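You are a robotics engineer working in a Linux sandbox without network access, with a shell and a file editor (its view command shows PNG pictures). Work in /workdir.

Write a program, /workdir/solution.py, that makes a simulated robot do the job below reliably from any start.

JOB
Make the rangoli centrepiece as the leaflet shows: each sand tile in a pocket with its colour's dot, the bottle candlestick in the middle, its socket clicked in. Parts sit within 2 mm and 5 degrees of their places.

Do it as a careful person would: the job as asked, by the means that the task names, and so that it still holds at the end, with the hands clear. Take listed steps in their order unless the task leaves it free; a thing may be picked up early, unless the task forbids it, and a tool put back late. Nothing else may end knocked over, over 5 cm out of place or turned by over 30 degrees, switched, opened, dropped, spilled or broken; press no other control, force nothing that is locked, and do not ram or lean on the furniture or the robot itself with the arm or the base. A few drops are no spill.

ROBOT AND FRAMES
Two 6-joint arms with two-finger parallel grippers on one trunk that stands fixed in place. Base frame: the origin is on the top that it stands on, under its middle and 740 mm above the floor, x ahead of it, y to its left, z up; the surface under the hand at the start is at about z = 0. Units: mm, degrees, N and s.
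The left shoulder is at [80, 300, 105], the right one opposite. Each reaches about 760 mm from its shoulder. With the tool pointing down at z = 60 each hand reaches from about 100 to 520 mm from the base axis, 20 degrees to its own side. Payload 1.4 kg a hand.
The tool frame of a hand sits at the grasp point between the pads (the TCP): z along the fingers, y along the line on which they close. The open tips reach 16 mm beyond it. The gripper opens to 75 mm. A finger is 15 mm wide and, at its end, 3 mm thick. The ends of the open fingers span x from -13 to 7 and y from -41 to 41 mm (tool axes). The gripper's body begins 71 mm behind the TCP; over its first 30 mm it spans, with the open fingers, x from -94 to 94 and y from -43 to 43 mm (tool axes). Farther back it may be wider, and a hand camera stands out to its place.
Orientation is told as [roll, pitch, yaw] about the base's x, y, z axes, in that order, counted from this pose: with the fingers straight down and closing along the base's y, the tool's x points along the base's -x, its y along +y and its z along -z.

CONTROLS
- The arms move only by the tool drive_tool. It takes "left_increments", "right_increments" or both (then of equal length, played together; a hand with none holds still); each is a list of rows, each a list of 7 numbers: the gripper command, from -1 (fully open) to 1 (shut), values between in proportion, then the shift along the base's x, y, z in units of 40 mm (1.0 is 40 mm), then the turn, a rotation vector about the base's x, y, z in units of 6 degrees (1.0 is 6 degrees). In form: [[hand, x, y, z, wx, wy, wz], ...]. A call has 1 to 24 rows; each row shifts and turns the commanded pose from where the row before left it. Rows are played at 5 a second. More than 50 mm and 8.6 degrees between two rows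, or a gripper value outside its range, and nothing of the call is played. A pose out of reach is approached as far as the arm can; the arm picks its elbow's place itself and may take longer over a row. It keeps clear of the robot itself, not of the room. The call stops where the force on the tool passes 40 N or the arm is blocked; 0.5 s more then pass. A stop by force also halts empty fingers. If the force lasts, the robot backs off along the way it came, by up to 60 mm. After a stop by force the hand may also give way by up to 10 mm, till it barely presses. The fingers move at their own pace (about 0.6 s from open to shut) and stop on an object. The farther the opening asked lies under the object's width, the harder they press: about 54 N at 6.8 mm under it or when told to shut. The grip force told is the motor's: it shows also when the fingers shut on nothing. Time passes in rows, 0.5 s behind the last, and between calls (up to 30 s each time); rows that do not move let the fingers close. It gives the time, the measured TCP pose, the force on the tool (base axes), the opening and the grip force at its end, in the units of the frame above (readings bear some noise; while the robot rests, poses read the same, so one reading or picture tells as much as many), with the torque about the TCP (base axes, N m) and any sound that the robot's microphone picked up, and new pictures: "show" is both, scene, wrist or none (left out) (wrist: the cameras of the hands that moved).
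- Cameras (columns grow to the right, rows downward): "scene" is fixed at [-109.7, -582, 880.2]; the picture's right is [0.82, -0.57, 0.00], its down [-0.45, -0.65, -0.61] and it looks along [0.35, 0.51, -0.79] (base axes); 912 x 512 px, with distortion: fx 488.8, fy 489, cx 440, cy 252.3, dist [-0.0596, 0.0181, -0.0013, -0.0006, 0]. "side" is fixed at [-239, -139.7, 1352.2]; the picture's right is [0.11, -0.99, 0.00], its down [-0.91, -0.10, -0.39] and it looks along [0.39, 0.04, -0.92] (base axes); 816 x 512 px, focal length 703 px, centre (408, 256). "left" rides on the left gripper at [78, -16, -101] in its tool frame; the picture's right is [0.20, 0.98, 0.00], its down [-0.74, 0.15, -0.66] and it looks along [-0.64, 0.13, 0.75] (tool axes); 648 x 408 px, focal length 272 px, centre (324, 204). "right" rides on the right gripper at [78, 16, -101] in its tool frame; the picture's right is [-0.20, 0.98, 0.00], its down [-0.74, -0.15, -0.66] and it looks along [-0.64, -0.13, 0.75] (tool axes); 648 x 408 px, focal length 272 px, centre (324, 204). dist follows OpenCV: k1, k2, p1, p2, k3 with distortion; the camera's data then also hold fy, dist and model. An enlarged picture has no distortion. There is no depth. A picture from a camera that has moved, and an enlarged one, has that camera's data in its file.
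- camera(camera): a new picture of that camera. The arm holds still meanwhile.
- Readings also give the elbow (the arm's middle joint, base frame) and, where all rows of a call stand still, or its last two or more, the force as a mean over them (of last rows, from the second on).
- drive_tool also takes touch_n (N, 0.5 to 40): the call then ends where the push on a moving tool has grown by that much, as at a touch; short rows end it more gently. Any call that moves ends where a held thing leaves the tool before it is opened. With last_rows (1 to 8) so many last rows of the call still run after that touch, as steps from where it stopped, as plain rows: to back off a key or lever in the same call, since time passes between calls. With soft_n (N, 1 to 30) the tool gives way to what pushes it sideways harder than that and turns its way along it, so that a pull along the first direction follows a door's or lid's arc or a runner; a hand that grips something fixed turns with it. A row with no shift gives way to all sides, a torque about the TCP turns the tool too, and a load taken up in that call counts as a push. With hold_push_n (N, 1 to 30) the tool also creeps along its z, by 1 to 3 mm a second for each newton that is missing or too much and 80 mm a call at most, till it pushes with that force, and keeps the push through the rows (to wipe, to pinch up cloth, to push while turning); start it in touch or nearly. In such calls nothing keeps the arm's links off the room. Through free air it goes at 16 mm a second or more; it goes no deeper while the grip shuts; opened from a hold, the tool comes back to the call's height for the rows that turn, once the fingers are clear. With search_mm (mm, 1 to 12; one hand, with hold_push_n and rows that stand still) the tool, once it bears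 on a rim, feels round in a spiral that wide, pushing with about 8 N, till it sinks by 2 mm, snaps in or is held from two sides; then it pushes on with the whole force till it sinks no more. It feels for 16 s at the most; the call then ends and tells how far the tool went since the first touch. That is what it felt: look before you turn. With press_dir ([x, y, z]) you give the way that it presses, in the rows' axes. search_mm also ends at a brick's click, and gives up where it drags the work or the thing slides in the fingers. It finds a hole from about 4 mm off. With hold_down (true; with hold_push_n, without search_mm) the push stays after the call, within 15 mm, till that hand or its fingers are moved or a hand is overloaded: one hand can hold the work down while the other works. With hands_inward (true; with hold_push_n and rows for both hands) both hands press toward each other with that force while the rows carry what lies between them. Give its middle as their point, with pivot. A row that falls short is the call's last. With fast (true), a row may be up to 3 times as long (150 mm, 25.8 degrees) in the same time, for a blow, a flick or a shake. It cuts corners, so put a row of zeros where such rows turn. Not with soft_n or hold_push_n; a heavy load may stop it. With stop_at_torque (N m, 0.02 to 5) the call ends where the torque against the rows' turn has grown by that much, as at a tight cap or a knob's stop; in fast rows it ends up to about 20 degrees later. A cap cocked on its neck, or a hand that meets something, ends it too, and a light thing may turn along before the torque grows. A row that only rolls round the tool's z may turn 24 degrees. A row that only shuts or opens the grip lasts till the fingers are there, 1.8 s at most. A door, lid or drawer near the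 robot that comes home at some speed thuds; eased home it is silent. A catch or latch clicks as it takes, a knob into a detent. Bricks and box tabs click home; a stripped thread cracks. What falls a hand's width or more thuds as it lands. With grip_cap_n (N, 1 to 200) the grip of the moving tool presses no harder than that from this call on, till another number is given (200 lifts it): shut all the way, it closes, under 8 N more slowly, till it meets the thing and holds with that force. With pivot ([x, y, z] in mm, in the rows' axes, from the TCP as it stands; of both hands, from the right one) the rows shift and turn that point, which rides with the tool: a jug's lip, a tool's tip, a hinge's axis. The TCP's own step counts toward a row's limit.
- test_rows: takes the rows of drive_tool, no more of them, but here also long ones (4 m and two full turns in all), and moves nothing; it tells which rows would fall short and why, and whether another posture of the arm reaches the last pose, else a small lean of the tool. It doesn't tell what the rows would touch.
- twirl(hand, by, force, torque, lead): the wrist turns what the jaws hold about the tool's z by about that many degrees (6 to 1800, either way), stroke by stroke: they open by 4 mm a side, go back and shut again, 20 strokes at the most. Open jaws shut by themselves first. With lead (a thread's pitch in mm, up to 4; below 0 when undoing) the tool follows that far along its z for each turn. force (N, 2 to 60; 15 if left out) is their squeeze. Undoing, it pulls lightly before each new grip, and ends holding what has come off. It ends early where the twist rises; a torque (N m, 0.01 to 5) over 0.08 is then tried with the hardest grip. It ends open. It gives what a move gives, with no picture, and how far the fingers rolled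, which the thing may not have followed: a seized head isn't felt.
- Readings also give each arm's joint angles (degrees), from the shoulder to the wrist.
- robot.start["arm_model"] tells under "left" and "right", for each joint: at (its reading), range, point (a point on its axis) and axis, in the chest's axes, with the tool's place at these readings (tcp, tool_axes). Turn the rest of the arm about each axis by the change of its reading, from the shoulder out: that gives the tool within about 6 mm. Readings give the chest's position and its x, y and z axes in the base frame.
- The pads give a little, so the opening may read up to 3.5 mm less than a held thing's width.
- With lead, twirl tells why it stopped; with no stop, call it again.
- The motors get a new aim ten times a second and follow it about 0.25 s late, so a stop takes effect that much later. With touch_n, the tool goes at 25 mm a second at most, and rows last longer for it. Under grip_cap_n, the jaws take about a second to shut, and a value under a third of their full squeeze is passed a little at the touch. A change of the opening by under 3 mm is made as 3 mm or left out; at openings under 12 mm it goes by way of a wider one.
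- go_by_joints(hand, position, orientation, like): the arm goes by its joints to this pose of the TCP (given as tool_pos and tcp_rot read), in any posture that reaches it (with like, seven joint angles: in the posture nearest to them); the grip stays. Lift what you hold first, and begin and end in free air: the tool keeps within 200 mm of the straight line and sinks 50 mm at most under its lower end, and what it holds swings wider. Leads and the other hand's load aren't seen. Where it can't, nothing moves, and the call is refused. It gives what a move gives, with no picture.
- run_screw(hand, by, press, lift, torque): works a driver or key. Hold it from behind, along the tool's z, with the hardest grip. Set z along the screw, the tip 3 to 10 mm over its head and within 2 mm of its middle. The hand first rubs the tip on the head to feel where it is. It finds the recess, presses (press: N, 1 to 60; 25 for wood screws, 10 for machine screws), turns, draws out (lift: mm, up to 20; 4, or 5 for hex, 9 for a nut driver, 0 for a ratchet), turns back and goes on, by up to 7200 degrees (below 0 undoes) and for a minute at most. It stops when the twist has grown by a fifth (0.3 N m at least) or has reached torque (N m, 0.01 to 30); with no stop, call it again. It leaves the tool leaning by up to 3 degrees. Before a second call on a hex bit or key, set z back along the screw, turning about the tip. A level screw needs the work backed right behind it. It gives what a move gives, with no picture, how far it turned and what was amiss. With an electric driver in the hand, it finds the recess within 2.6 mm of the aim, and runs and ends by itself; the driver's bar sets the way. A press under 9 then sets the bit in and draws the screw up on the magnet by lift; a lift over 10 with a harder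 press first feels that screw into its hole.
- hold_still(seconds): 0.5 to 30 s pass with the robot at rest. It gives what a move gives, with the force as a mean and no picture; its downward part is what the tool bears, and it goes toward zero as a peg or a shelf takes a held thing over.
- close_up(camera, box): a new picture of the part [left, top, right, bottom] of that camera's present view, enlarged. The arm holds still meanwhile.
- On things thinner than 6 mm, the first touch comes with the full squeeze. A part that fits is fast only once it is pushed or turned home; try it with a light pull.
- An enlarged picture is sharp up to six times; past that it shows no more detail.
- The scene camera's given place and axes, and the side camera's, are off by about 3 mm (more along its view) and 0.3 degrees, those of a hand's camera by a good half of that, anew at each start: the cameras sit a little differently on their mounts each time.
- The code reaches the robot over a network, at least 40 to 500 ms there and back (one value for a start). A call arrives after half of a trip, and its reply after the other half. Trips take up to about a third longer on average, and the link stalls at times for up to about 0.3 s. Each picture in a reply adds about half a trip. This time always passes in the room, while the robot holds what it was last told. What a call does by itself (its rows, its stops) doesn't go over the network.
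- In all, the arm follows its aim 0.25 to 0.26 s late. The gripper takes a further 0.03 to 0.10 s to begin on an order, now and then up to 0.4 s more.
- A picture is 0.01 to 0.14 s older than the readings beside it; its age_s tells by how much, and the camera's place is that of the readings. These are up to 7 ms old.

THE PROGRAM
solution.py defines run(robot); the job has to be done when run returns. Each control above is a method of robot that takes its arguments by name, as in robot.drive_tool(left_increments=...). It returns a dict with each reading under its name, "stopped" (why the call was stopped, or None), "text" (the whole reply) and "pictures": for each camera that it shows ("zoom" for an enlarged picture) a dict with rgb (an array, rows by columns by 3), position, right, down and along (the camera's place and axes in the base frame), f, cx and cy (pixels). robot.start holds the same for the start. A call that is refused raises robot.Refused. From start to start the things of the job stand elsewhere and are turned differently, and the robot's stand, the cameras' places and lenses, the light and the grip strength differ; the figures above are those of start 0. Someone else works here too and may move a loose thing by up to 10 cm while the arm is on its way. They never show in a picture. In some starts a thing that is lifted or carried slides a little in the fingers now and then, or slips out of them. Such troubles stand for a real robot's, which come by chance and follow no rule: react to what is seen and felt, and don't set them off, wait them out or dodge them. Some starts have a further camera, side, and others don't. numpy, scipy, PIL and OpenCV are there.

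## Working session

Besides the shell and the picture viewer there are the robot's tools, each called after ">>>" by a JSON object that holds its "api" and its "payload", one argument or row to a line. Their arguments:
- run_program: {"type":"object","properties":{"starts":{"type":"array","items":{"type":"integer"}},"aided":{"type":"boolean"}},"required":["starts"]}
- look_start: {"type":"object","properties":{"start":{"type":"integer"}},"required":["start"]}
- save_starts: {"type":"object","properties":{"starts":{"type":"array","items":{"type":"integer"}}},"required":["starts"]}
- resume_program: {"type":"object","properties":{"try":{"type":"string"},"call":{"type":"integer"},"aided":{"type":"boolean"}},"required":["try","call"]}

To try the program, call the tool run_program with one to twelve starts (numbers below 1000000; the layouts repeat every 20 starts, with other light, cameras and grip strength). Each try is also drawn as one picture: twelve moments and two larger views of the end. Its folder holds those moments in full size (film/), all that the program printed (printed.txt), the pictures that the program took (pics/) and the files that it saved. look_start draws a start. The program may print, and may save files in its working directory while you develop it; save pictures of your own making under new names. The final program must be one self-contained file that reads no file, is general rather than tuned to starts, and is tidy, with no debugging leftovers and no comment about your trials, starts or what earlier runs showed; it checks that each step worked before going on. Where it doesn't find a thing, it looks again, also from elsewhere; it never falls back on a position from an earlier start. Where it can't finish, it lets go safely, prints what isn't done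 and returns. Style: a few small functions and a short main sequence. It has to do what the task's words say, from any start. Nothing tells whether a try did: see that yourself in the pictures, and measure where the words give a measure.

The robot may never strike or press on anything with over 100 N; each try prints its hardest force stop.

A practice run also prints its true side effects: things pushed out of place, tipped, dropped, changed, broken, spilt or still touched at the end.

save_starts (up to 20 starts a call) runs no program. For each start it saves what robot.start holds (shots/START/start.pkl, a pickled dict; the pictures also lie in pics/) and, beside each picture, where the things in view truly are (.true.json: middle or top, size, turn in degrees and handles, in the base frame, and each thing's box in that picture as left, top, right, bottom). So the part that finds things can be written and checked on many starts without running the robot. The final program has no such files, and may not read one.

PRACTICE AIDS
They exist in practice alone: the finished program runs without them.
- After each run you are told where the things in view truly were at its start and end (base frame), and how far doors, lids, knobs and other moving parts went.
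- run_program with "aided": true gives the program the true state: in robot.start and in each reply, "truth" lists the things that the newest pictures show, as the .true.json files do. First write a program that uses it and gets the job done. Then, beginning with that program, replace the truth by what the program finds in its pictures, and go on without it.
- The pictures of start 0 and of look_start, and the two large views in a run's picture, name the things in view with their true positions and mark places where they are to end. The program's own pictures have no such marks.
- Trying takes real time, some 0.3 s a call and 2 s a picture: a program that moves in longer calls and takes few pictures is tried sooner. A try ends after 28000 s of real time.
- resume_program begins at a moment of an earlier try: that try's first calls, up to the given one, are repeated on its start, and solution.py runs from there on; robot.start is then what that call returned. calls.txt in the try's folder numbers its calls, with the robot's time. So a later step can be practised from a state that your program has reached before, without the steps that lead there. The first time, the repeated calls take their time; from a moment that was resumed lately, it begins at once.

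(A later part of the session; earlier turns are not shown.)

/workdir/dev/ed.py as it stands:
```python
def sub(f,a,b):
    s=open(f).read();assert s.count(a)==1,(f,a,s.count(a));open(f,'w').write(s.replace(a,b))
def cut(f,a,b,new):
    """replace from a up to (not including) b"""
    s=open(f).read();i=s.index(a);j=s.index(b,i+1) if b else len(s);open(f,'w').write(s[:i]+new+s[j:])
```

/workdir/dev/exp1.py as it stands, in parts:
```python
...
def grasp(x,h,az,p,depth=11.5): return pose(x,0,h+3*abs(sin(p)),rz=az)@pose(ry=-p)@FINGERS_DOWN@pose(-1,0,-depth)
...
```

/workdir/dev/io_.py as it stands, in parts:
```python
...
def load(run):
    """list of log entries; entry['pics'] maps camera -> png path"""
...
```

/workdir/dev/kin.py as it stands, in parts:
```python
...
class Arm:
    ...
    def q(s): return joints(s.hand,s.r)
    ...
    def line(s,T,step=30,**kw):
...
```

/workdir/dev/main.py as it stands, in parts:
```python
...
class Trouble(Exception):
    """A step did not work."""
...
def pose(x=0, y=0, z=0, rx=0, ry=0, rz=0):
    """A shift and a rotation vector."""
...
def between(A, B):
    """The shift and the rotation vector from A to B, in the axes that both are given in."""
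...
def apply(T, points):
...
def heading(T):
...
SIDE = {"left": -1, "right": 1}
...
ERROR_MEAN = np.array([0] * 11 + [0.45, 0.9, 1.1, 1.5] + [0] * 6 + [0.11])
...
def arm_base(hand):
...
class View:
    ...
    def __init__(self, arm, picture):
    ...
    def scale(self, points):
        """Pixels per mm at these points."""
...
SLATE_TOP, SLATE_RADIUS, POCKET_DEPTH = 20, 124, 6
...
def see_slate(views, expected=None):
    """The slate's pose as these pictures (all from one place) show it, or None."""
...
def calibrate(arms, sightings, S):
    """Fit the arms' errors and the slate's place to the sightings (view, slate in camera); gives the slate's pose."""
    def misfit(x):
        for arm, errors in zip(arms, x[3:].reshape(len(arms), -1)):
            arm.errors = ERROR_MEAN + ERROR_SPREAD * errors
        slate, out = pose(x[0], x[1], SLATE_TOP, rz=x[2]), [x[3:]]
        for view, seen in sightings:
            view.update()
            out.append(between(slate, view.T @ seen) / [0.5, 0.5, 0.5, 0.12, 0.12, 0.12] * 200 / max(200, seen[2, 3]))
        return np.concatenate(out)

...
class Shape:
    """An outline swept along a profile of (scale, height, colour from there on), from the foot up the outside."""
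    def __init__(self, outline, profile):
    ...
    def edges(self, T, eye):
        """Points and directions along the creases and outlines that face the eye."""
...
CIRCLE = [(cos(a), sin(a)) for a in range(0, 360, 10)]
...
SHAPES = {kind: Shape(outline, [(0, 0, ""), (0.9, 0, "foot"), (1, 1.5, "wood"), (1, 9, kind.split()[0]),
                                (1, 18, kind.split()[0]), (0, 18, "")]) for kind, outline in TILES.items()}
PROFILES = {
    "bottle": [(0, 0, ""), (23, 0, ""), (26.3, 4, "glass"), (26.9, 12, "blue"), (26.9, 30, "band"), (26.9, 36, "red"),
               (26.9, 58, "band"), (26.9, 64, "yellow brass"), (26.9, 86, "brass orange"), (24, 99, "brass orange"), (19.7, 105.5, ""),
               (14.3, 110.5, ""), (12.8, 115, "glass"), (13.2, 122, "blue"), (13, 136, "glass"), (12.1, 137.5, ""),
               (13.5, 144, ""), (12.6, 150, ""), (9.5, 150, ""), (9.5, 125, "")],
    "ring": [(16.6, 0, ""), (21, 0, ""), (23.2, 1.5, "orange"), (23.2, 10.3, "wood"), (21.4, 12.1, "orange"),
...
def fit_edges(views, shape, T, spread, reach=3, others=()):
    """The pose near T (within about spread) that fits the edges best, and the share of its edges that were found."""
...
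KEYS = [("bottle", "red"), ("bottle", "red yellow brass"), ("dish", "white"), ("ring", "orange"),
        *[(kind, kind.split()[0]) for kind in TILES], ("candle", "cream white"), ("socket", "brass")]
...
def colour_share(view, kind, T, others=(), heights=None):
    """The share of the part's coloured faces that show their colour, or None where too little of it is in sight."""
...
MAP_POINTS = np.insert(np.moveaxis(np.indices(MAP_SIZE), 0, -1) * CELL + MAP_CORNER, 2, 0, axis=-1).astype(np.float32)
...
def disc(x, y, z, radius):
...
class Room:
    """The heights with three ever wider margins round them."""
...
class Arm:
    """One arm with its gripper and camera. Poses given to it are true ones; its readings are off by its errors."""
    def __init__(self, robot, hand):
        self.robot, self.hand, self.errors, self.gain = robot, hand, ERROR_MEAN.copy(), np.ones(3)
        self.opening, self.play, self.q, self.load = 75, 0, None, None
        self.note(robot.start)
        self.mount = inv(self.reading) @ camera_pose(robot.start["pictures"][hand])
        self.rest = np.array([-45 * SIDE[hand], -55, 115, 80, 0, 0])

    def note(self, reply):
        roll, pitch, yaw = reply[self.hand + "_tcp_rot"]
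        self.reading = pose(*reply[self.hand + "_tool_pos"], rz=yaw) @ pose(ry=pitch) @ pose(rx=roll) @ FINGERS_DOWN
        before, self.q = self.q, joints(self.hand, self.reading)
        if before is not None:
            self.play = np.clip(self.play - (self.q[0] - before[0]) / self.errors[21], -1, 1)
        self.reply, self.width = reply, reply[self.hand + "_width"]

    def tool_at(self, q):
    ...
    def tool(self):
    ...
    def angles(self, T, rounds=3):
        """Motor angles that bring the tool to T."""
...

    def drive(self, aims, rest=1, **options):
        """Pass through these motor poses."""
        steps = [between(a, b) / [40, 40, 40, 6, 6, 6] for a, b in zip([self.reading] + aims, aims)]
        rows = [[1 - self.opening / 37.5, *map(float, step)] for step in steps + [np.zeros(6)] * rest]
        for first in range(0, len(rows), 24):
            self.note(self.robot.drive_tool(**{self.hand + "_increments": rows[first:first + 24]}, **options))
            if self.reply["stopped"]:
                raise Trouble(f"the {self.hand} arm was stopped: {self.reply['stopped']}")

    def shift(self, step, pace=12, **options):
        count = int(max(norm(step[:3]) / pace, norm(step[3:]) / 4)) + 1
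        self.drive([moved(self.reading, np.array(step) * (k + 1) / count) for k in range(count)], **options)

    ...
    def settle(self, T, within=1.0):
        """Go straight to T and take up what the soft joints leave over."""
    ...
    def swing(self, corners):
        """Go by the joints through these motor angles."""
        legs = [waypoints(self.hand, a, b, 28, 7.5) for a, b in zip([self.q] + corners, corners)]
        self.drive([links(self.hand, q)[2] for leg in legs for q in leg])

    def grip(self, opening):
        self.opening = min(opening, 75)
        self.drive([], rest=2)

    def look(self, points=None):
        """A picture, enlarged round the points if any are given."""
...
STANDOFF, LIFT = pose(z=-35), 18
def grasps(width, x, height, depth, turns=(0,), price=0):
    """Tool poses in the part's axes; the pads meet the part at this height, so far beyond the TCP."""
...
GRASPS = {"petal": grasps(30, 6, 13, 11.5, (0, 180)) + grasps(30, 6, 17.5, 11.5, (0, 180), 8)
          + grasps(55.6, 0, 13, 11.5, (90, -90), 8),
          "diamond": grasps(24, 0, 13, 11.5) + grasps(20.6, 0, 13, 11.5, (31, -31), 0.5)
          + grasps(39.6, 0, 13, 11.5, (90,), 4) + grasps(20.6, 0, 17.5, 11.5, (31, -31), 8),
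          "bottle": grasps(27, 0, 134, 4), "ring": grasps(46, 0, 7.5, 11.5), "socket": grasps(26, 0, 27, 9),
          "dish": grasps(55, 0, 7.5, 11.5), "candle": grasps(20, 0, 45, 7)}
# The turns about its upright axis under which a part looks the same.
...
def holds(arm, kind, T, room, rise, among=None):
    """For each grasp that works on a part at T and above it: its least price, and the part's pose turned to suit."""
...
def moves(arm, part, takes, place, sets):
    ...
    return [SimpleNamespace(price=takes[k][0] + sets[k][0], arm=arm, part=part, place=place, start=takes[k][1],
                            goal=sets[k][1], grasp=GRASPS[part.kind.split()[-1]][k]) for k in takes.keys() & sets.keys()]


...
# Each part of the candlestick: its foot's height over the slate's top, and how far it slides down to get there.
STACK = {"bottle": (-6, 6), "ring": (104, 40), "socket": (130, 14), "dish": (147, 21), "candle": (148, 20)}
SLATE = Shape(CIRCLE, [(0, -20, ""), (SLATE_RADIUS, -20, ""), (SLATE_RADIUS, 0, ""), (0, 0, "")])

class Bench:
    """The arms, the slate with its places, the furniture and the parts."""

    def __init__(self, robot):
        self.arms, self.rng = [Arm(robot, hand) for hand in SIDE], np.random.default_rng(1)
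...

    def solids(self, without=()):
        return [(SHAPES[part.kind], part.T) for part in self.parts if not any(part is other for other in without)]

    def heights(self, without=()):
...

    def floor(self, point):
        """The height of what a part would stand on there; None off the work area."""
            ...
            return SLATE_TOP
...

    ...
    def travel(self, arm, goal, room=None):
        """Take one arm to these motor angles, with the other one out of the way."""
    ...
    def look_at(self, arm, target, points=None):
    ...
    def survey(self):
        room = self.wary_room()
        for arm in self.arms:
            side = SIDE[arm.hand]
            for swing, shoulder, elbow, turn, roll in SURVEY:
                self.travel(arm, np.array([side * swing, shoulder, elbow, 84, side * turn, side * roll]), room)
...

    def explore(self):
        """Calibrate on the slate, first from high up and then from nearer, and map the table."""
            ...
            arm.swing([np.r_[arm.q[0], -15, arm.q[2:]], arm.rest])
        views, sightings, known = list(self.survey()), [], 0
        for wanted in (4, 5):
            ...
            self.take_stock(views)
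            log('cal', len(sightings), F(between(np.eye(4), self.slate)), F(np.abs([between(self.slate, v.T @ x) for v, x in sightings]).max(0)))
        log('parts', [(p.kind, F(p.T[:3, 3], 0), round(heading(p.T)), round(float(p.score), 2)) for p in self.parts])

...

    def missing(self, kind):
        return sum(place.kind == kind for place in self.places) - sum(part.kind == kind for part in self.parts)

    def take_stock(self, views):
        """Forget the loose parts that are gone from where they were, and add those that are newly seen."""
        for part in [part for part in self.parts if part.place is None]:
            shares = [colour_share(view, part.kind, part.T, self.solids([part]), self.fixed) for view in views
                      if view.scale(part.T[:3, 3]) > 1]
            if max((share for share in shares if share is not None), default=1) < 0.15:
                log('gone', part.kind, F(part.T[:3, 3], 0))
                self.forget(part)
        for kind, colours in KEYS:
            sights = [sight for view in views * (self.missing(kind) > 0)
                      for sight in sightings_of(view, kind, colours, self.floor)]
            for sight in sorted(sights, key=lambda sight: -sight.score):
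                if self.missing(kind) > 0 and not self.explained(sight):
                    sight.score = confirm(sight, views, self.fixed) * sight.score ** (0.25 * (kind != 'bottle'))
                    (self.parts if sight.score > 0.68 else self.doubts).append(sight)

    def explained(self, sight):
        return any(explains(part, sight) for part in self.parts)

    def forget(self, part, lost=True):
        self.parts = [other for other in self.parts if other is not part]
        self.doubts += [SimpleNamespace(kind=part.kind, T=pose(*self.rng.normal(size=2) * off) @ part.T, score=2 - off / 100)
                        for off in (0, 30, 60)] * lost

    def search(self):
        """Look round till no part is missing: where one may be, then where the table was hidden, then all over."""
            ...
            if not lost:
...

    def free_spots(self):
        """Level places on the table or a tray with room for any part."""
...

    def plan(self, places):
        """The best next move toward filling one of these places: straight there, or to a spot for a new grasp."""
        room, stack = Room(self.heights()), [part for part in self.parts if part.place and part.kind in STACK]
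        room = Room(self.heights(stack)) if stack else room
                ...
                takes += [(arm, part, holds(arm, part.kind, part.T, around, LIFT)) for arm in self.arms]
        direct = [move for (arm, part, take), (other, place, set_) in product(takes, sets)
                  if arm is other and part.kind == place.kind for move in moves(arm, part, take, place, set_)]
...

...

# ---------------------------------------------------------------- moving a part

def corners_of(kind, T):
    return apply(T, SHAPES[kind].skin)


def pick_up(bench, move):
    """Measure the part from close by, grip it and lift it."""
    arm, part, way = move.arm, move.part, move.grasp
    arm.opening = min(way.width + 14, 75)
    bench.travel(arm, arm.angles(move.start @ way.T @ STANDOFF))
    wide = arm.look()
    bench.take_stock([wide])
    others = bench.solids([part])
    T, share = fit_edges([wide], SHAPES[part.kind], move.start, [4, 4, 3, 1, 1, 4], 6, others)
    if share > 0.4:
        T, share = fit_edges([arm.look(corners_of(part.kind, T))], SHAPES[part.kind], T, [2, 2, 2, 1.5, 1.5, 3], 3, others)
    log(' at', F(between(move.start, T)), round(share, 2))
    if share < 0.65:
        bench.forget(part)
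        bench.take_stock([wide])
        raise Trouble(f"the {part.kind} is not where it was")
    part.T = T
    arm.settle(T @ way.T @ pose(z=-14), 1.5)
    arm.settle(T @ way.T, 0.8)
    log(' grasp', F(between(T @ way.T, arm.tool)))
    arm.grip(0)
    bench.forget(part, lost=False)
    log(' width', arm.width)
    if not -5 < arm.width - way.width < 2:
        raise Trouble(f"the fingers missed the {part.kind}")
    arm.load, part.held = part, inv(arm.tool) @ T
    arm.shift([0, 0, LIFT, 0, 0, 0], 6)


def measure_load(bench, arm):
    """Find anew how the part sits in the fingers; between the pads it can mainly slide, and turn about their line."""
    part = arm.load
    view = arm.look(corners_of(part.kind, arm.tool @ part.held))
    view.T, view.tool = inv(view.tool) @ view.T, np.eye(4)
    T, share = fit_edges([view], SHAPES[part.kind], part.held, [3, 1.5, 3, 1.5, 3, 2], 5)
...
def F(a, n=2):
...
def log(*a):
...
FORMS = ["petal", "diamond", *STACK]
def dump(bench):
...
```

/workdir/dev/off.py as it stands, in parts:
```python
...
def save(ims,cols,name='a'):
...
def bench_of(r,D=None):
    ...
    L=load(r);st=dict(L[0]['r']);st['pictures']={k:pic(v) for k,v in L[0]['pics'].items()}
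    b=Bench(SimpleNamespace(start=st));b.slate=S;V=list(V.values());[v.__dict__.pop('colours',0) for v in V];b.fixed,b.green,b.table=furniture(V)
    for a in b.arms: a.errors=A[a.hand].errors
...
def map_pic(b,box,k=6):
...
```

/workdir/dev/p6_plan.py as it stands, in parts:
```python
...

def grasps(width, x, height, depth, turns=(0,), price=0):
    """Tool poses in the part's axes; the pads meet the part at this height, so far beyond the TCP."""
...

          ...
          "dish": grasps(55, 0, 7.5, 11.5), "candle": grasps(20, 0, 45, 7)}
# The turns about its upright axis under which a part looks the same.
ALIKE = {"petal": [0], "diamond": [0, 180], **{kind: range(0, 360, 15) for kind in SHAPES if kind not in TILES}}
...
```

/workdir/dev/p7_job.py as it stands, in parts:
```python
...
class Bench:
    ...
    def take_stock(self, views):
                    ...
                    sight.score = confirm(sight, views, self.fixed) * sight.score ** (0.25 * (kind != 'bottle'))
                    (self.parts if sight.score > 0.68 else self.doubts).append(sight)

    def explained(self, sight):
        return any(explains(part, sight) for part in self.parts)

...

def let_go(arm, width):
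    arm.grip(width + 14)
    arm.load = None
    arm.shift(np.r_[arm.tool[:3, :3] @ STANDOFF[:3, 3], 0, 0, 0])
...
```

```bash
cd /workdir/dev; cp p7_job.py old_p7.txt; python - <<'E'
from ed import *
# ---- arm
sub('p5_arm.py','''        self.opening, self.play, self.q, self.load = 75, 0, None, None
''','''        self.opening, self.play, self.q, self.load, self.heard = 75, 0, None, None, ""
''')
sub('p5_arm.py','''        self.reply, self.width = reply, reply[self.hand + "_width"]
''','''        self.reply, self.width, self.heard = reply, reply[self.hand + "_width"], self.heard + reply.get("heard", "")
''')
sub('p5_arm.py','def drive(self, aims, rest=1, **options):','def drive(self, aims, rest=2):')
sub('p5_arm.py','rows[first:first + 24]}, **options))','rows[first:first + 24]}))')
sub('p5_arm.py','def shift(self, step, pace=12, **options):','def shift(self, step, pace=12):')
sub('p5_arm.py','for k in range(count)], **options)','for k in range(count)])')
sub('p5_arm.py','for leg in legs for q in leg])','for leg in legs for q in leg], rest=5)')
sub('p5_arm.py','self.drive([], rest=2)','self.drive([])')
# ---- calibration tells whether the sightings agree
sub('p2_vis.py','''    misfit(x)
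    return pose(''','''    residues = np.abs(misfit(x))
    log('cal', len(sightings), F(residues[:len(x) - 3].max(), 1), F(np.sort(residues[len(x) - 3:].reshape(-1, 6).max(1))[-4:], 1))
    if residues[:len(x) - 3].max() > 4.5 or (residues[len(x) - 3:].reshape(-1, 6).max(1) > 8).sum() > 2:
        raise Trouble("the slate has not stood still")
    return pose(''')
# ---- grasps
sub('p6_plan.py','grasps(26, 0, 27, 9)','grasps(26, 0, 28, 10)')
sub('p6_plan.py','grasps(55, 0, 7.5, 11.5)','grasps(56, 0, 7.5, 11.5)')
sub('p6_plan.py','grasps(20, 0, 45, 7)','grasps(20, 0, 55, 7)')
sub('p6_plan.py','''goal=sets[k][1], grasp=GRASPS''','''goal=sets[k][1], index=k, grasp=GRASPS''')
# ---- bench
f='p7_job.py'
cut(f,'STACK = {','SLATE = Shape','''STACK = {"bottle": (-6, 6), "ring": (102, 42), "socket": (132, 12), "dish": (148, 22), "candle": (150, 20)}
STEPS = ["petal", "diamond", *STACK]
CANDLESTICK = Shape(CIRCLE, PROFILES["bottle"][:-2] + [(r, z + 138, colour) for r, z, colour in PROFILES["socket"][4:]])
''')
cut(f,'    def __init__(self, robot):','    def solids','''    def __init__(self, arms):
        self.arms, self.rng = arms, np.random.default_rng(1)
        self.slate, self.places, self.parts, self.doubts = None, [], [], []
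        self.fixed = np.maximum(165, np.minimum(2.1 * (MAP_POINTS[..., 0] - 465), 300))

''')
sub(f,'''    def floor(self''','''    def room_at(self, T, part=None):
        """The room for a hand that takes or sets a part at T; high up on the candlestick, that is not in its way."""
        return Room(self.heights([part] + [p for p in self.parts if p.place and p.kind in STACK and T[2, 3] > 60]))

    def floor(self''')
cut(f,'''        for arm in self.arms:
            arm.swing([np.r_''','        views, sightings, known','')
sub(f,'''            log('cal', len(sightings), F(between(np.eye(4), self.slate)), F(np.abs([between(self.slate, v.T @ x) for v, x in sightings]).max(0)))
''','''            log('slate', F(between(np.eye(4), self.slate)))
''')
cut(f,'    def missing(self','    def take_stock','''    def missing(self, kind):
        return sum(place.kind == kind for place in self.places) - sum(part.kind == kind for part in self.parts)

    def open_places(self):
        return [place for place in self.places if not any(part.place is place for part in self.parts)]

    def follow_slate(self, S):
        """Take note if the slate, seen at S, has been moved with all that is on it; tells whether it has."""
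        if S is None or norm(between(self.slate, S)[[0, 1, 5]] * [1, 1, 2]) < 8:
            return False
        log('SLATE MOVED', F(between(self.slate, S)))
        self.slate = pose(*S[:2, 3], SLATE_TOP, rz=heading(S))
        for part in self.parts:
            part.T = self.slate @ part.place.T if part.place else part.T
        return True

    def is_gone(self, part, views):
        """Whether the pictures that should show the part show neither its colours nor its edges."""
        others = self.solids([part])
        shares = {view: colour_share(view, part.kind, part.T, others, self.fixed) for view in views}
        views = [view for view in views if shares[view] is not None and view.scale(part.T[:3, 3]) > 1]
        return bool(views) and max(shares[view] for view in views) < 0.15 and fit_edges(
            views, SHAPES[part.kind], part.T, [3, 3, 2, 1, 1, 3], 5, others)[1] < 0.5

''')
cut(f,'''        """Forget the loose parts''','        for kind, colours in KEYS','''        """Forget the parts that are gone from where they were, and add those that are newly seen."""
        self.follow_slate(see_slate(views[-1:], self.slate))
        for part in [part for part in self.parts if self.is_gone(part, views)]:
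            log('gone', part.kind, F(part.T[:3, 3], 0))
            self.forget(part)
''')
cut(f,'    def forget(self','    def search','''    def forget(self, part):
        """Strike a part off, and note where to look for it first."""
        self.parts = [other for other in self.parts if other is not part]
        self.doubts += [SimpleNamespace(kind=part.kind, T=pose(*self.rng.normal(size=2) * off) @ part.T, score=2 - off / 100)
                        for off in (0, 30, 60)]

''')
cut(f,'        room, stack = Room','        direct = [','''        room, takes = self.room_at(self.slate @ places[0].T), []
        sets = [(arm, place, holds(arm, place.kind, self.slate @ place.T, room, place.slide + LIFT))
                for place in places for arm in self.arms]
        for part in self.parts:
            if part.place is None and any(place.kind == part.kind for place in places):
                room = self.room_at(part.T, part)
                takes += [(arm, part, holds(arm, part.kind, part.T, room, self.lift(part))) for arm in self.arms]
''')
sub(f,'''    def plan(self, places):''','''    def lift(self, part):
        """How far a part has to rise to be clear of what it stands in or on."""
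        return LIFT + (STACK[part.kind][1] if part.kind in STACK and part.T[2, 3] > 60 else 0)

    def plan(self, places):''')
cut(f,'# ---------------------------------------------------------------- moving a part',None,'''# ---------------------------------------------------------------- moving a part

def corners_of(kind, T):
    return apply(T, SHAPES[kind].skin)


def measure_part(bench, arm, part, wide):
    """The part's pose from a wide picture and an enlarged one; a part that they do not show is struck off."""
    others, shape = bench.solids([part]) + [(SLATE, bench.slate)], SHAPES[part.kind]
    T, share = fit_edges([wide], shape, part.T, [4, 4, 3, 1.5, 1.5, 4], 6, others)
    if share > 0.4:
        T, share = fit_edges([arm.look(corners_of(part.kind, T))], shape, T, [2, 2, 2, 2, 2, 3], 3, others)
    log(' at', F(between(part.T, T)), round(share, 2))
    if share < 0.6:
        bench.forget(part)
        bench.take_stock([wide])
        raise Trouble(f"the {part.kind} is not where it should be")
    return T


def measure_load(arm):
    """Find anew how the part sits in the fingers; between the pads it can mainly slide, and turn about their line."""
    part = arm.load
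    view = arm.look(corners_of(part.kind, arm.tool @ part.held))
    view.T, view.tool = inv(view.tool) @ view.T, np.eye(4)
    T, share = fit_edges([view], SHAPES[part.kind], part.held, [3, 1.5, 3, 1.5, 3, 2], 5)
    if share < 0.7:
        T, share = max((T, share), fit_edges([view], SHAPES[part.kind], part.held, [8, 2, 8, 3, 15, 8], 12), key=lambda fit: fit[1])
    log(' held', F(between(part.held, T)), round(share, 2))
    if share < 0.55:
        raise Trouble(f"the {part.kind} cannot be made out in the fingers")
    part.held = T


def measure_slate(bench, arm):
    """The slate's pose as this camera has it now; once the bottle stands on it, that serves as the mark."""
    S = see_slate([arm.look()], bench.slate)
    log(' slate', S is not None and F(between(bench.slate, S)))
    if bench.follow_slate(S):
        raise Trouble("the slate has been moved")
    stack = {part.kind: part for part in bench.parts if part.place and part.kind in STACK}
    if arm.load.kind in STACK and stack:
        T = (bench.slate if S is None else S) @ stack["bottle"].place.T
        view = arm.look(apply(T, np.vstack([disc(0, 0, z, 27) for z in (55, 170)])))
        others = bench.solids([stack["bottle"], stack.get("socket")]) + [(SHAPES[arm.load.kind], arm.tool @ arm.load.held)]
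        B, share = fit_edges([view], CANDLESTICK if "socket" in stack else SHAPES["bottle"], T, [3, 3, 2, 0.7, 0.7, 0.1], 5, others)
        log(' bottle', F(between(T, B)), round(share, 2))
        S = B @ inv(stack["bottle"].place.T) if share > 0.5 else None
    if S is None:
        raise Trouble(f"the place for the {arm.load.kind} cannot be made out")
    return S


def let_go(arm):
    arm.grip(arm.width + 15)
    arm.load = None
    arm.shift(np.r_[arm.tool[:3, :3] @ STANDOFF[:3, 3], 0, 0, 0])


def pick_up(bench, move):
    """Measure the part from close by, grip it and lift it."""
    arm, part, way = move.arm, move.part, move.grasp
    arm.opening, part.T = min(way.width + 14, 75), move.start
    bench.travel(arm, arm.angles(part.T @ way.T @ STANDOFF))
    wide = arm.look()
    bench.take_stock([wide])
    part.T = measure_part(bench, arm, part, wide)
    arm.settle(part.T @ way.T @ pose(z=-14), 1.5)
    arm.settle(part.T @ way.T, 0.8)
    log(' grasp', F(between(part.T @ way.T, arm.tool)))
    arm.grip(0)
    bench.forget(part)
    log(' width', arm.width)
    if not -5 < arm.width - way.width < 2:
        arm.grip(way.width + 14)
        let_go(arm)
        raise Trouble(f"the fingers missed the {part.kind}")
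    arm.load, part.held, part.index = part, inv(arm.tool) @ part.T, move.index
    arm.shift([0, 0, bench.lift(part), 0, 0, 0], 6)


def press_home(arm, goal):
    """Lower the held part until it bears, a socket until it snaps in; tells whether it is home."""
    def off():
        return between(goal, arm.tool @ arm.load.held)

    arm.heard = ""
    log(' over', F(off()))
    arm.shift([0, 0, -off()[2] - 4, 0, 0, 0], 3)
    for _ in range(8 if arm.load.kind == "socket" else 2):
        log(' down', F(off()), arm.reply[arm.hand + '_force'], arm.heard)
        if "snap" in arm.heard if arm.load.kind == "socket" else off()[2] < 1:
            return True
        arm.shift(np.r_[-0.7 * off()[:2], -2.5, 0, 0, 0])
    log(' down', F(off()), arm.reply[arm.hand + '_force'], arm.heard)
    return "snap" in arm.heard if arm.load.kind == "socket" else off()[2] < 2


def set_in(bench, move):
    """Bring the held part over its place, line it up and press it home."""
    arm, part = move.arm, move.part
    above = pose(z=move.place.slide + LIFT) @ move.goal
    bench.travel(arm, arm.angles(above @ inv(part.held)))
    for _ in range(3):
        measure_load(arm)
        goal = measure_slate(bench, arm) @ inv(bench.slate) @ move.goal
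        arm.settle(pose(z=move.place.slide + 8) @ goal @ inv(part.held), 1.5)
        arm.settle(pose(z=move.place.slide + 3) @ goal @ inv(part.held), 0.6)
        if press_home(arm, goal):
            return release(bench, arm, goal, move.place)
        arm.shift([0, 0, move.place.slide + 8, 0, 0, 0])
        arm.settle(above @ inv(part.held), 2)
    raise Trouble(f"the {part.kind} does not go into its place")


def set_aside(bench, arm, goal):
    """Stand the held part on a free spot."""
    bench.travel(arm, arm.angles(pose(z=LIFT) @ goal @ inv(arm.load.held)))
    with suppress(Trouble):
        measure_load(arm)
    arm.settle(pose(z=6) @ goal @ inv(arm.load.held), 1.5)
    press_home(arm, goal)
    release(bench, arm, goal, None)


def release(bench, arm, goal, place):
    """Let go and look; the part counts as placed only if it is seen to sit right."""
    part = arm.load
    arm.shift([0, 0, 2, 0, 0, 0])
    let_go(arm)
    part.T, bench.doubts = goal, []
    bench.parts.append(part)
    part.T = measure_part(bench, arm, part, arm.look())
    off = between(goal, part.T)
    if place and norm(off[:2]) < 4 and abs(off[2]) < 3 and norm(off[3:5]) < 4.5:
        part.place, part.T = place, bench.slate @ place.T
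    elif place:
        raise Trouble(f"the {part.kind} does not sit right")


def carry_out(bench, move):
    arm, part = move.arm, move.part
    log('MOVE', part.kind, arm.hand, F(move.start[:3, 3], 0), '->', 'home' if move.place else 'aside', F(move.goal[:3, 3], 0), round(move.price, 1), move.index, F(arm.angles(move.start @ move.grasp.T), 0), F(arm.angles(move.goal @ move.grasp.T), 0))
    pick_up(bench, move)
    if move.place:
        set_in(bench, move)
    else:
        set_aside(bench, move.arm, move.goal)


def free_hand(bench, arm):
    """After trouble: note a part that has slipped out, or stand the held one on the nearest free spot."""
    part = arm.load
    arm.grip(0)
    if arm.width < 12:
        part.T, arm.load, bench.doubts = arm.tool @ part.held, None, []
        log('SLIPPED', part.kind, F(part.T[:3, 3], 0), arm.heard)
        return bench.forget(part)
    room = Room(bench.heights())
    for spot in sorted(bench.free_spots(), key=lambda spot: norm(spot - arm.tool[:3, 3])):
        for _, goal in holds(arm, part.kind, pose(*spot, rz=bench.rng.uniform(0, 360)), room, LIFT, [part.index]).values():
            return set_aside(bench, arm, goal)
    let_go(arm)


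# ---------------------------------------------------------------- the job

def next_step(bench):
    """Do the next thing that the leaflet asks for; tells whether all is done."""
    for arm in bench.arms:
        if arm.load:
            free_hand(bench, arm)
    for step in FORMS:
        if places := [place for place in bench.open_places() if place.kind.endswith(step)]:
            bench.search()
            carry_out(bench, bench.plan(places))
            return False
    arm = min(bench.arms, key=lambda arm: norm(bench.slate[:3, 3] - arm_base(arm.hand)))
    bench.take_stock([bench.look_at(arm, point, apply(bench.slate, disc(0, 0, 0, SLATE_RADIUS)))
                      for point in apply(bench.slate, disc(0, 0, 20, 80)[::12])])
    return not bench.open_places()


def run(robot):
    arms, bench, troubles, done = [Arm(robot, hand) for hand in SIDE], None, [], False
    for arm in arms:
        arm.swing([np.r_[arm.q[0], -15, arm.q[2:]], arm.rest])
    while not done and len(troubles) < 14:
        try:
            if bench is None:
                fresh = Bench(arms)
                fresh.explore()
                bench = fresh
                dump(bench)
            done = next_step(bench)
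        except (Trouble, robot.Refused) as trouble:
            log('TROUBLE', trouble)
            bench and dump(bench)
            troubles.append(trouble)
    if not done:
        print("Not finished:", troubles[-1], bench and [place.kind for place in bench.open_places()])
    for arm in arms * bool(bench):
        with suppress(Trouble):
            if arm.load:
                free_hand(bench, arm)
            bench.travel(arm, arm.rest)
''')
sub(f,'''        views, sightings, known = list''','''        for arm in self.arms:
            arm.errors = ERROR_MEAN.copy()
        views, sightings, known = list''')
sub('off.py','b=Bench(SimpleNamespace(start=st))','b=Bench([Arm(SimpleNamespace(start=st),h) for h in SIDE])')
E
sed -i '/main.FORMS=/d' ../solution.py; cat sim.py; cat ../summ.py; python -c "import off"; python -m pyflakes main.py 2>/dev/null | head
```

```text
from off import *
import pickle,time,sys
def simulate(b,name):
    t=time.time();out=[]
    for a in b.arms: a.q=a.rest
    for form in FORMS:
        while places:=[p for p in b.places if p.kind.endswith(form) and not any(x.place is p for x in b.parts)]:
            try:
                m=b.plan(places);arm,part=m.arm,m.part;arm.opening=min(m.grasp.width+14,75)
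                for o in b.arms:
                    if o is not arm and abs(o.q-o.rest).max()>5: route(o,o.rest,Room(b.heights()));o.q=o.rest
                route(arm,arm.angles(m.start@m.grasp.T@STANDOFF),Room(b.heights()))
                b.forget(part,False);arm.load=part;part.held=inv(m.grasp.T);arm.width=m.grasp.width;arm.q=arm.angles(pose(z=LIFT)@m.start@m.grasp.T)
                route(arm,arm.angles(pose(z=m.place.slide+8 if m.place else LIFT)@m.goal@m.grasp.T),Room(b.heights()))
                arm.load=None;arm.q=arm.angles(m.goal@m.grasp.T@STANDOFF);part.T=m.goal;part.place=m.place;b.parts.append(part)
                out.append(f"{form[0]}{arm.hand[0].upper()}{'' if m.place else '*'}{m.price:.0f}")
            except Trouble as e:
                out.append(str(e));b.arms[0].load=b.arms[1].load=None;break
    print(name,round(time.time()-t),*out,flush=True)
if __name__=='__main__':
    D=pickle.load(open('surv2.pkl','rb'))
    for r in list(D)[:6]: simulate(bench_of(r,D),r)
import json,glob,os,pickle
for s in range(20):
    if not os.path.exists(f'shots/{s}'): continue
    seen={}
    for f in glob.glob(f'shots/{s}/pics/*.true.json'):
        for t in json.load(open(f))['things']:
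            seen[(t['name'],tuple(t['centre']))]=t
    d=pickle.load(open(f'shots/{s}/start.pkl','rb'))
    print('==',s,list(d['pictures']),d['pictures']['scene']['position'],d['pictures']['scene']['f'],d['pictures']['scene']['rgb'].shape,d['left_tool_pos'],d['right_tool_pos'], d['arm_model']['left']['point'][0], d['pictures']['left']['f'])
    for k in sorted(seen):
        t=seen[k]; print('  ',t['name'],t['centre'],t['size'],t['yaw'],t['tilt'],t['foot_top_z'])
```

```bash
cd /workdir/dev; python - <<'E'
from ed import *
f='p7_job.py'
cut(f,'def measure_part','def measure_load','''def measure_part(bench, arm, part, wide):
    """The part's pose from a wide picture and an enlarged one, or None if they do not show it."""
    others, shape = bench.solids([part]) + [(SLATE, bench.slate)], SHAPES[part.kind]
    T, share = fit_edges([wide], shape, part.T, [4, 4, 3, 1.5, 1.5, 4], 6, others)
    if share > 0.4:
        T, share = fit_edges([arm.look(corners_of(part.kind, T))], shape, T, [2, 2, 2, 2, 2, 3], 3, others)
    log(' at', F(between(part.T, T)), round(share, 2))
    return T if share > 0.6 else None


''')
cut(f,'''    wide = arm.look()
    bench.take_stock([wide])
    part.T = measure_part''','''    bench.forget(part)
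    log(' width''','''    wide = arm.look()
    if bench.take_stock([wide]):
        raise Trouble("something has been moved")
    T = measure_part(bench, arm, part, wide)
    if T is None:
        bench.forget(part)
        raise Trouble(f"the {part.kind} is not where it was")
    part.T = T
    with suppress(Trouble):
        arm.settle(T @ way.T @ pose(z=-14), 1.5)
        arm.settle(T @ way.T, 0.8)
        log(' grasp', F(between(T @ way.T, arm.tool)))
        arm.grip(0)
''')
sub(f,'''        arm.grip(way.width + 14)
        let_go(arm)
''','''        let_go(arm, max(way.width, arm.width - 10))
''')
cut(f,'def let_go','    arm.load = None','''def let_go(arm, width):
    arm.grip(width + 14)
''')
sub(f,'''    let_go(arm)
    part.T, bench''','''    let_go(arm, arm.width + 1)
    part.T, bench''')
sub(f,'''    let_go(arm)


# ---''','''    let_go(arm, arm.width)


# ---''')
cut(f,'''    arm.heard = ""
''','def set_in','''    arm.heard, snaps = "", arm.load.kind == "socket" and goal[2, 3] > 60
    log(' over', F(off()))
    with suppress(Trouble):
        arm.shift([0, 0, -off()[2] - 4, 0, 0, 0], 3)
        for _ in range(8 if snaps else 2):
            log(' down', F(off()), arm.reply[arm.hand + '_force'], arm.heard)
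            if "snap" in arm.heard if snaps else off()[2] < 1:
                return True
            arm.shift(np.r_[-0.7 * off()[:2], -2.5, 0, 0, 0])
    log(' down', F(off()), arm.reply[arm.hand + '_force'], arm.heard, arm.reply['stopped'])
    return "snap" in arm.heard if snaps else off()[2] < 2


''')
cut(f,'''    part.T = measure_part(bench, arm, part, arm.look())''','def carry_out','''    wide = arm.look()
    T = measure_part(bench, arm, part, wide)
    if T is None and (colour_share(wide, part.kind, goal, bench.solids([part])) or 0) < 0.5:
        bench.forget(part)
        raise Trouble(f"the {part.kind} has not stayed where it was put")
    part.T = goal if T is None else T
    off = between(goal, part.T)
    if place and norm(off[:2]) < 4 and abs(off[2]) < 3 and norm(off[3:5]) < 4:
        part.place, part.T = place, bench.slate @ place.T
    elif place:
        raise Trouble(f"the {part.kind} does not sit right")


''')
sub(f,'''        """Forget the parts that are gone from where they were, and add those that are newly seen."""
''','''        """Forget the parts that are gone and add those that are newly seen; tells whether anything has changed."""
        before = [id(self.slate), *map(id, self.parts)]
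''')
sub(f,'''.append(sight)

    def explained''','''.append(sight)
        return before != [id(self.slate), *map(id, self.parts)]

    def explained''')
sub(f,'len(troubles) < 14','len(troubles) < 20')
sub('sim.py','b.forget(part,False)','b.forget(part)')
sub('sim.py','m.place.slide+8','m.place.slide+LIFT')
E
python -c "import off"; timeout 550 python sim.py
```

```text
009_start0 15 pL5 pL6 pL6 pL6 pR6 pR9 dL5 dL6 dL7 dL7 dL10 dR13 bR3 rR6 sR3 dR6 cR4
009_start4 13 pL5 pL5 pL6 pL7 pL7 pL23 dL5 dL6 dL6 dL6 dL7 no arm can bring a blue diamond to its place bR3 rR5 sR4 dR6 cR4
009_start7 13 pR8 pR7 pR8 pR8 pR21 pR25 dR5 dL7 dL7 dR7 dR10 dL16 bR4 rR6 sR3 dR6 cR4
009_start8 14 pR5 pR5 pR6 pR6 pL8 pR22 dR4 dR5 dR5 dR6 dR8 dR9 bR3 rR5 sR4 dR6 cR4
009_start12 15 pL5 pR4 pL6 pL6 pR6 pL7 dL6 dR7 dR7 dL11 dL13 no arm can bring a blue diamond to its place bR2 rR5 sR3 dR6 cR4
009_start17 14 pL4 pL4 pL5 pL5 pL6 pL22 dL4 dL5 dL5 dL5 dL6 dL7 bR3 rR6 sL4 dL7 cL4
```

```bash
cd /workdir/dev; cat > t23.py <<'E'
from off import *
import pickle
D=pickle.load(open('surv2.pkl','rb'));ims=[]
for r in ['009_start12','009_start7','009_start8','009_start17']:
    b=bench_of(r,D)
    for part in b.parts:
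        room=b.room_at(part.T,part)
        h=[holds(a,part.kind,part.T,room,LIFT) for a in b.arms]
        best=min([v[0] for x in h for v in x.values()],default=99)
        if best>7:
            print(r,part.kind,F(part.T[:3,3],0),round(heading(part.T)),[{k:round(v[0]) for k,v in x.items()} for x in h])
            x,y=part.T[:2,3];ims.append(map_pic(b,(x-70,x+70,y-70,y+70),5))
save(ims,5)
E
python t23.py
```

```text
009_start12 blue diamond [431, 171, 6] 129 [{}, {}]
009_start7 yellow petal [246, -10, 4] 174 [{14: 13, 22: 12, 23: 11, 24: 11, 25: 11, 26: 12, 29: 13, 30: 11, 31: 12, 32: 12, 33: 13, 34: 13}, {14: 12, 15: 12, 16: 12, 21: 13, 22: 11, 23: 11, 24: 11, 25: 11, 26: 12, 36: 13, 37: 11, 38: 11, 39: 12, 40: 12, 41: 13}]
```

View /workdir/v/a.png

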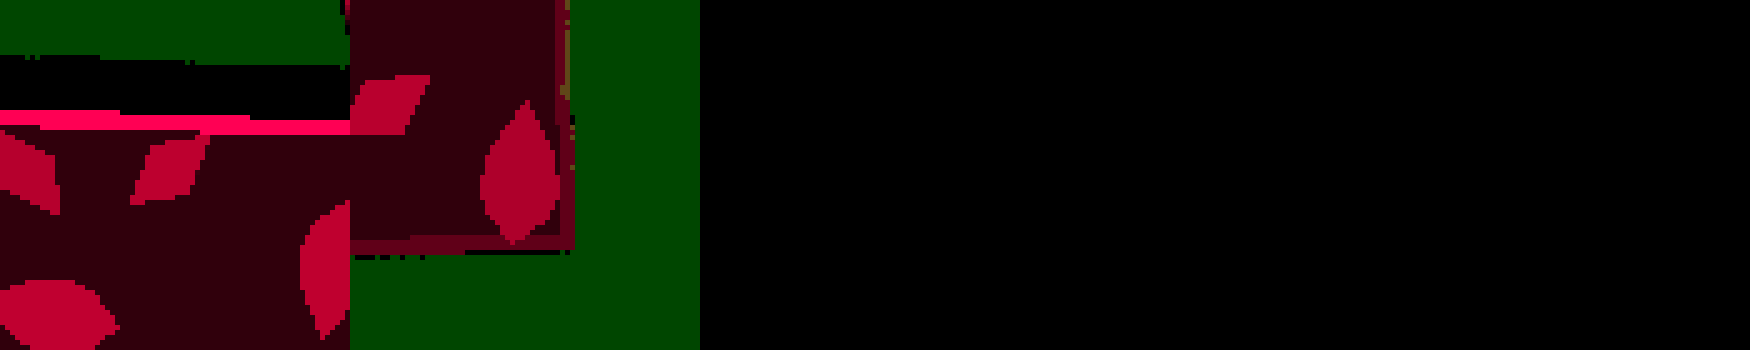

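```bash
cd /workdir/dev; python - <<'E'
from ed import *
f='p6_plan.py'
cut(f,'def grasps(','# The turns about','''def grasps(width, height, depth=11.5, turns=(0,), along=(0,), price=0):
    """Tool poses in the part's axes; the pads meet the part at this height, so far beyond the TCP."""
    return [SimpleNamespace(width=width, price=price + abs(pitch) / 20, T=pose(rz=turn) @ pose(
        x * (-1 if turn == 180 else 1), 0, height + 3 * abs(sin(pitch)), ry=-pitch) @ FINGERS_DOWN @ pose(-1, 0, -depth))
        for turn, x, pitch in product(turns, along, (-20, -10, 0, 10, 20, 28, 35))]


GRASPS = {"petal": grasps(30, 13, turns=(0, 180), along=(6,)) + grasps(30, 17.5, turns=(0, 180), along=(6,), price=8)
          + grasps(55.6, 13, turns=(90, -90), price=8),
          "diamond": grasps(24, 13) + grasps(20.6, 13, turns=(31, -31), price=0.5) + grasps(39.6, 13, turns=(90,), price=4)
          + grasps(20.6, 13, turns=(31, -31), along=(-7, 7), price=4)
          + grasps(20.6, 17.5, turns=(31, -31), along=(-7, 0, 7), price=9),
          "bottle": grasps(27, 134, 4), "ring": grasps(46, 7.5), "socket": grasps(26, 28, 10), "dish": grasps(56, 7.5),
          "candle": grasps(20, 55, 7)}
''')
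E
python t23.py;  timeout 550 python sim.py
```

```text
009_start12 blue diamond [431, 171, 6] 129 [{33: 8, 34: 8, 61: 13, 62: 13}, {}]
009_start7 yellow petal [246, -10, 4] 174 [{14: 13, 22: 12, 23: 11, 24: 11, 25: 11, 26: 12, 29: 13, 30: 11, 31: 12, 32: 12, 33: 13, 34: 13}, {14: 12, 15: 12, 16: 12, 21: 13, 22: 11, 23: 11, 24: 11, 25: 11, 26: 12, 36: 13, 37: 11, 38: 11, 39: 12, 40: 12, 41: 13}]
009_start0 21 pL5 pL6 pL6 pL6 pR6 pR9 dL5 dL6 dL6 dL7 dR11 dL13 bR3 rR6 sR3 dR6 cR4
009_start4 18 pL5 pL5 pL6 pL7 pL7 pL23 dL5 dL6 dL6 dL6 dL7 no arm can bring a blue diamond to its place bR3 rR5 sR4 dR6 cR4
009_start7 18 pR8 pR7 pR8 pR8 pR21 pR25 dR5 dL7 dL7 dR7 dR8 dR10 bR4 rR6 sR3 dR6 cR4
009_start8 20 pR5 pR5 pR6 pR6 pL8 pR22 dR4 dR5 dR5 dR6 dL8 dR9 bR3 rR5 sR4 dR6 cR4
009_start12 21 pL5 pR4 pL6 pL6 pR6 pL7 dL6 dR7 dL7 dL11 dL12 dL17 bR2 rR5 sR3 dR6 cR4
009_start17 20 pL4 pL4 pL5 pL5 pL6 pL22 dL4 dL5 dL5 dL5 dL6 dL7 bR3 rR6 sL4 dL7 cL4
```

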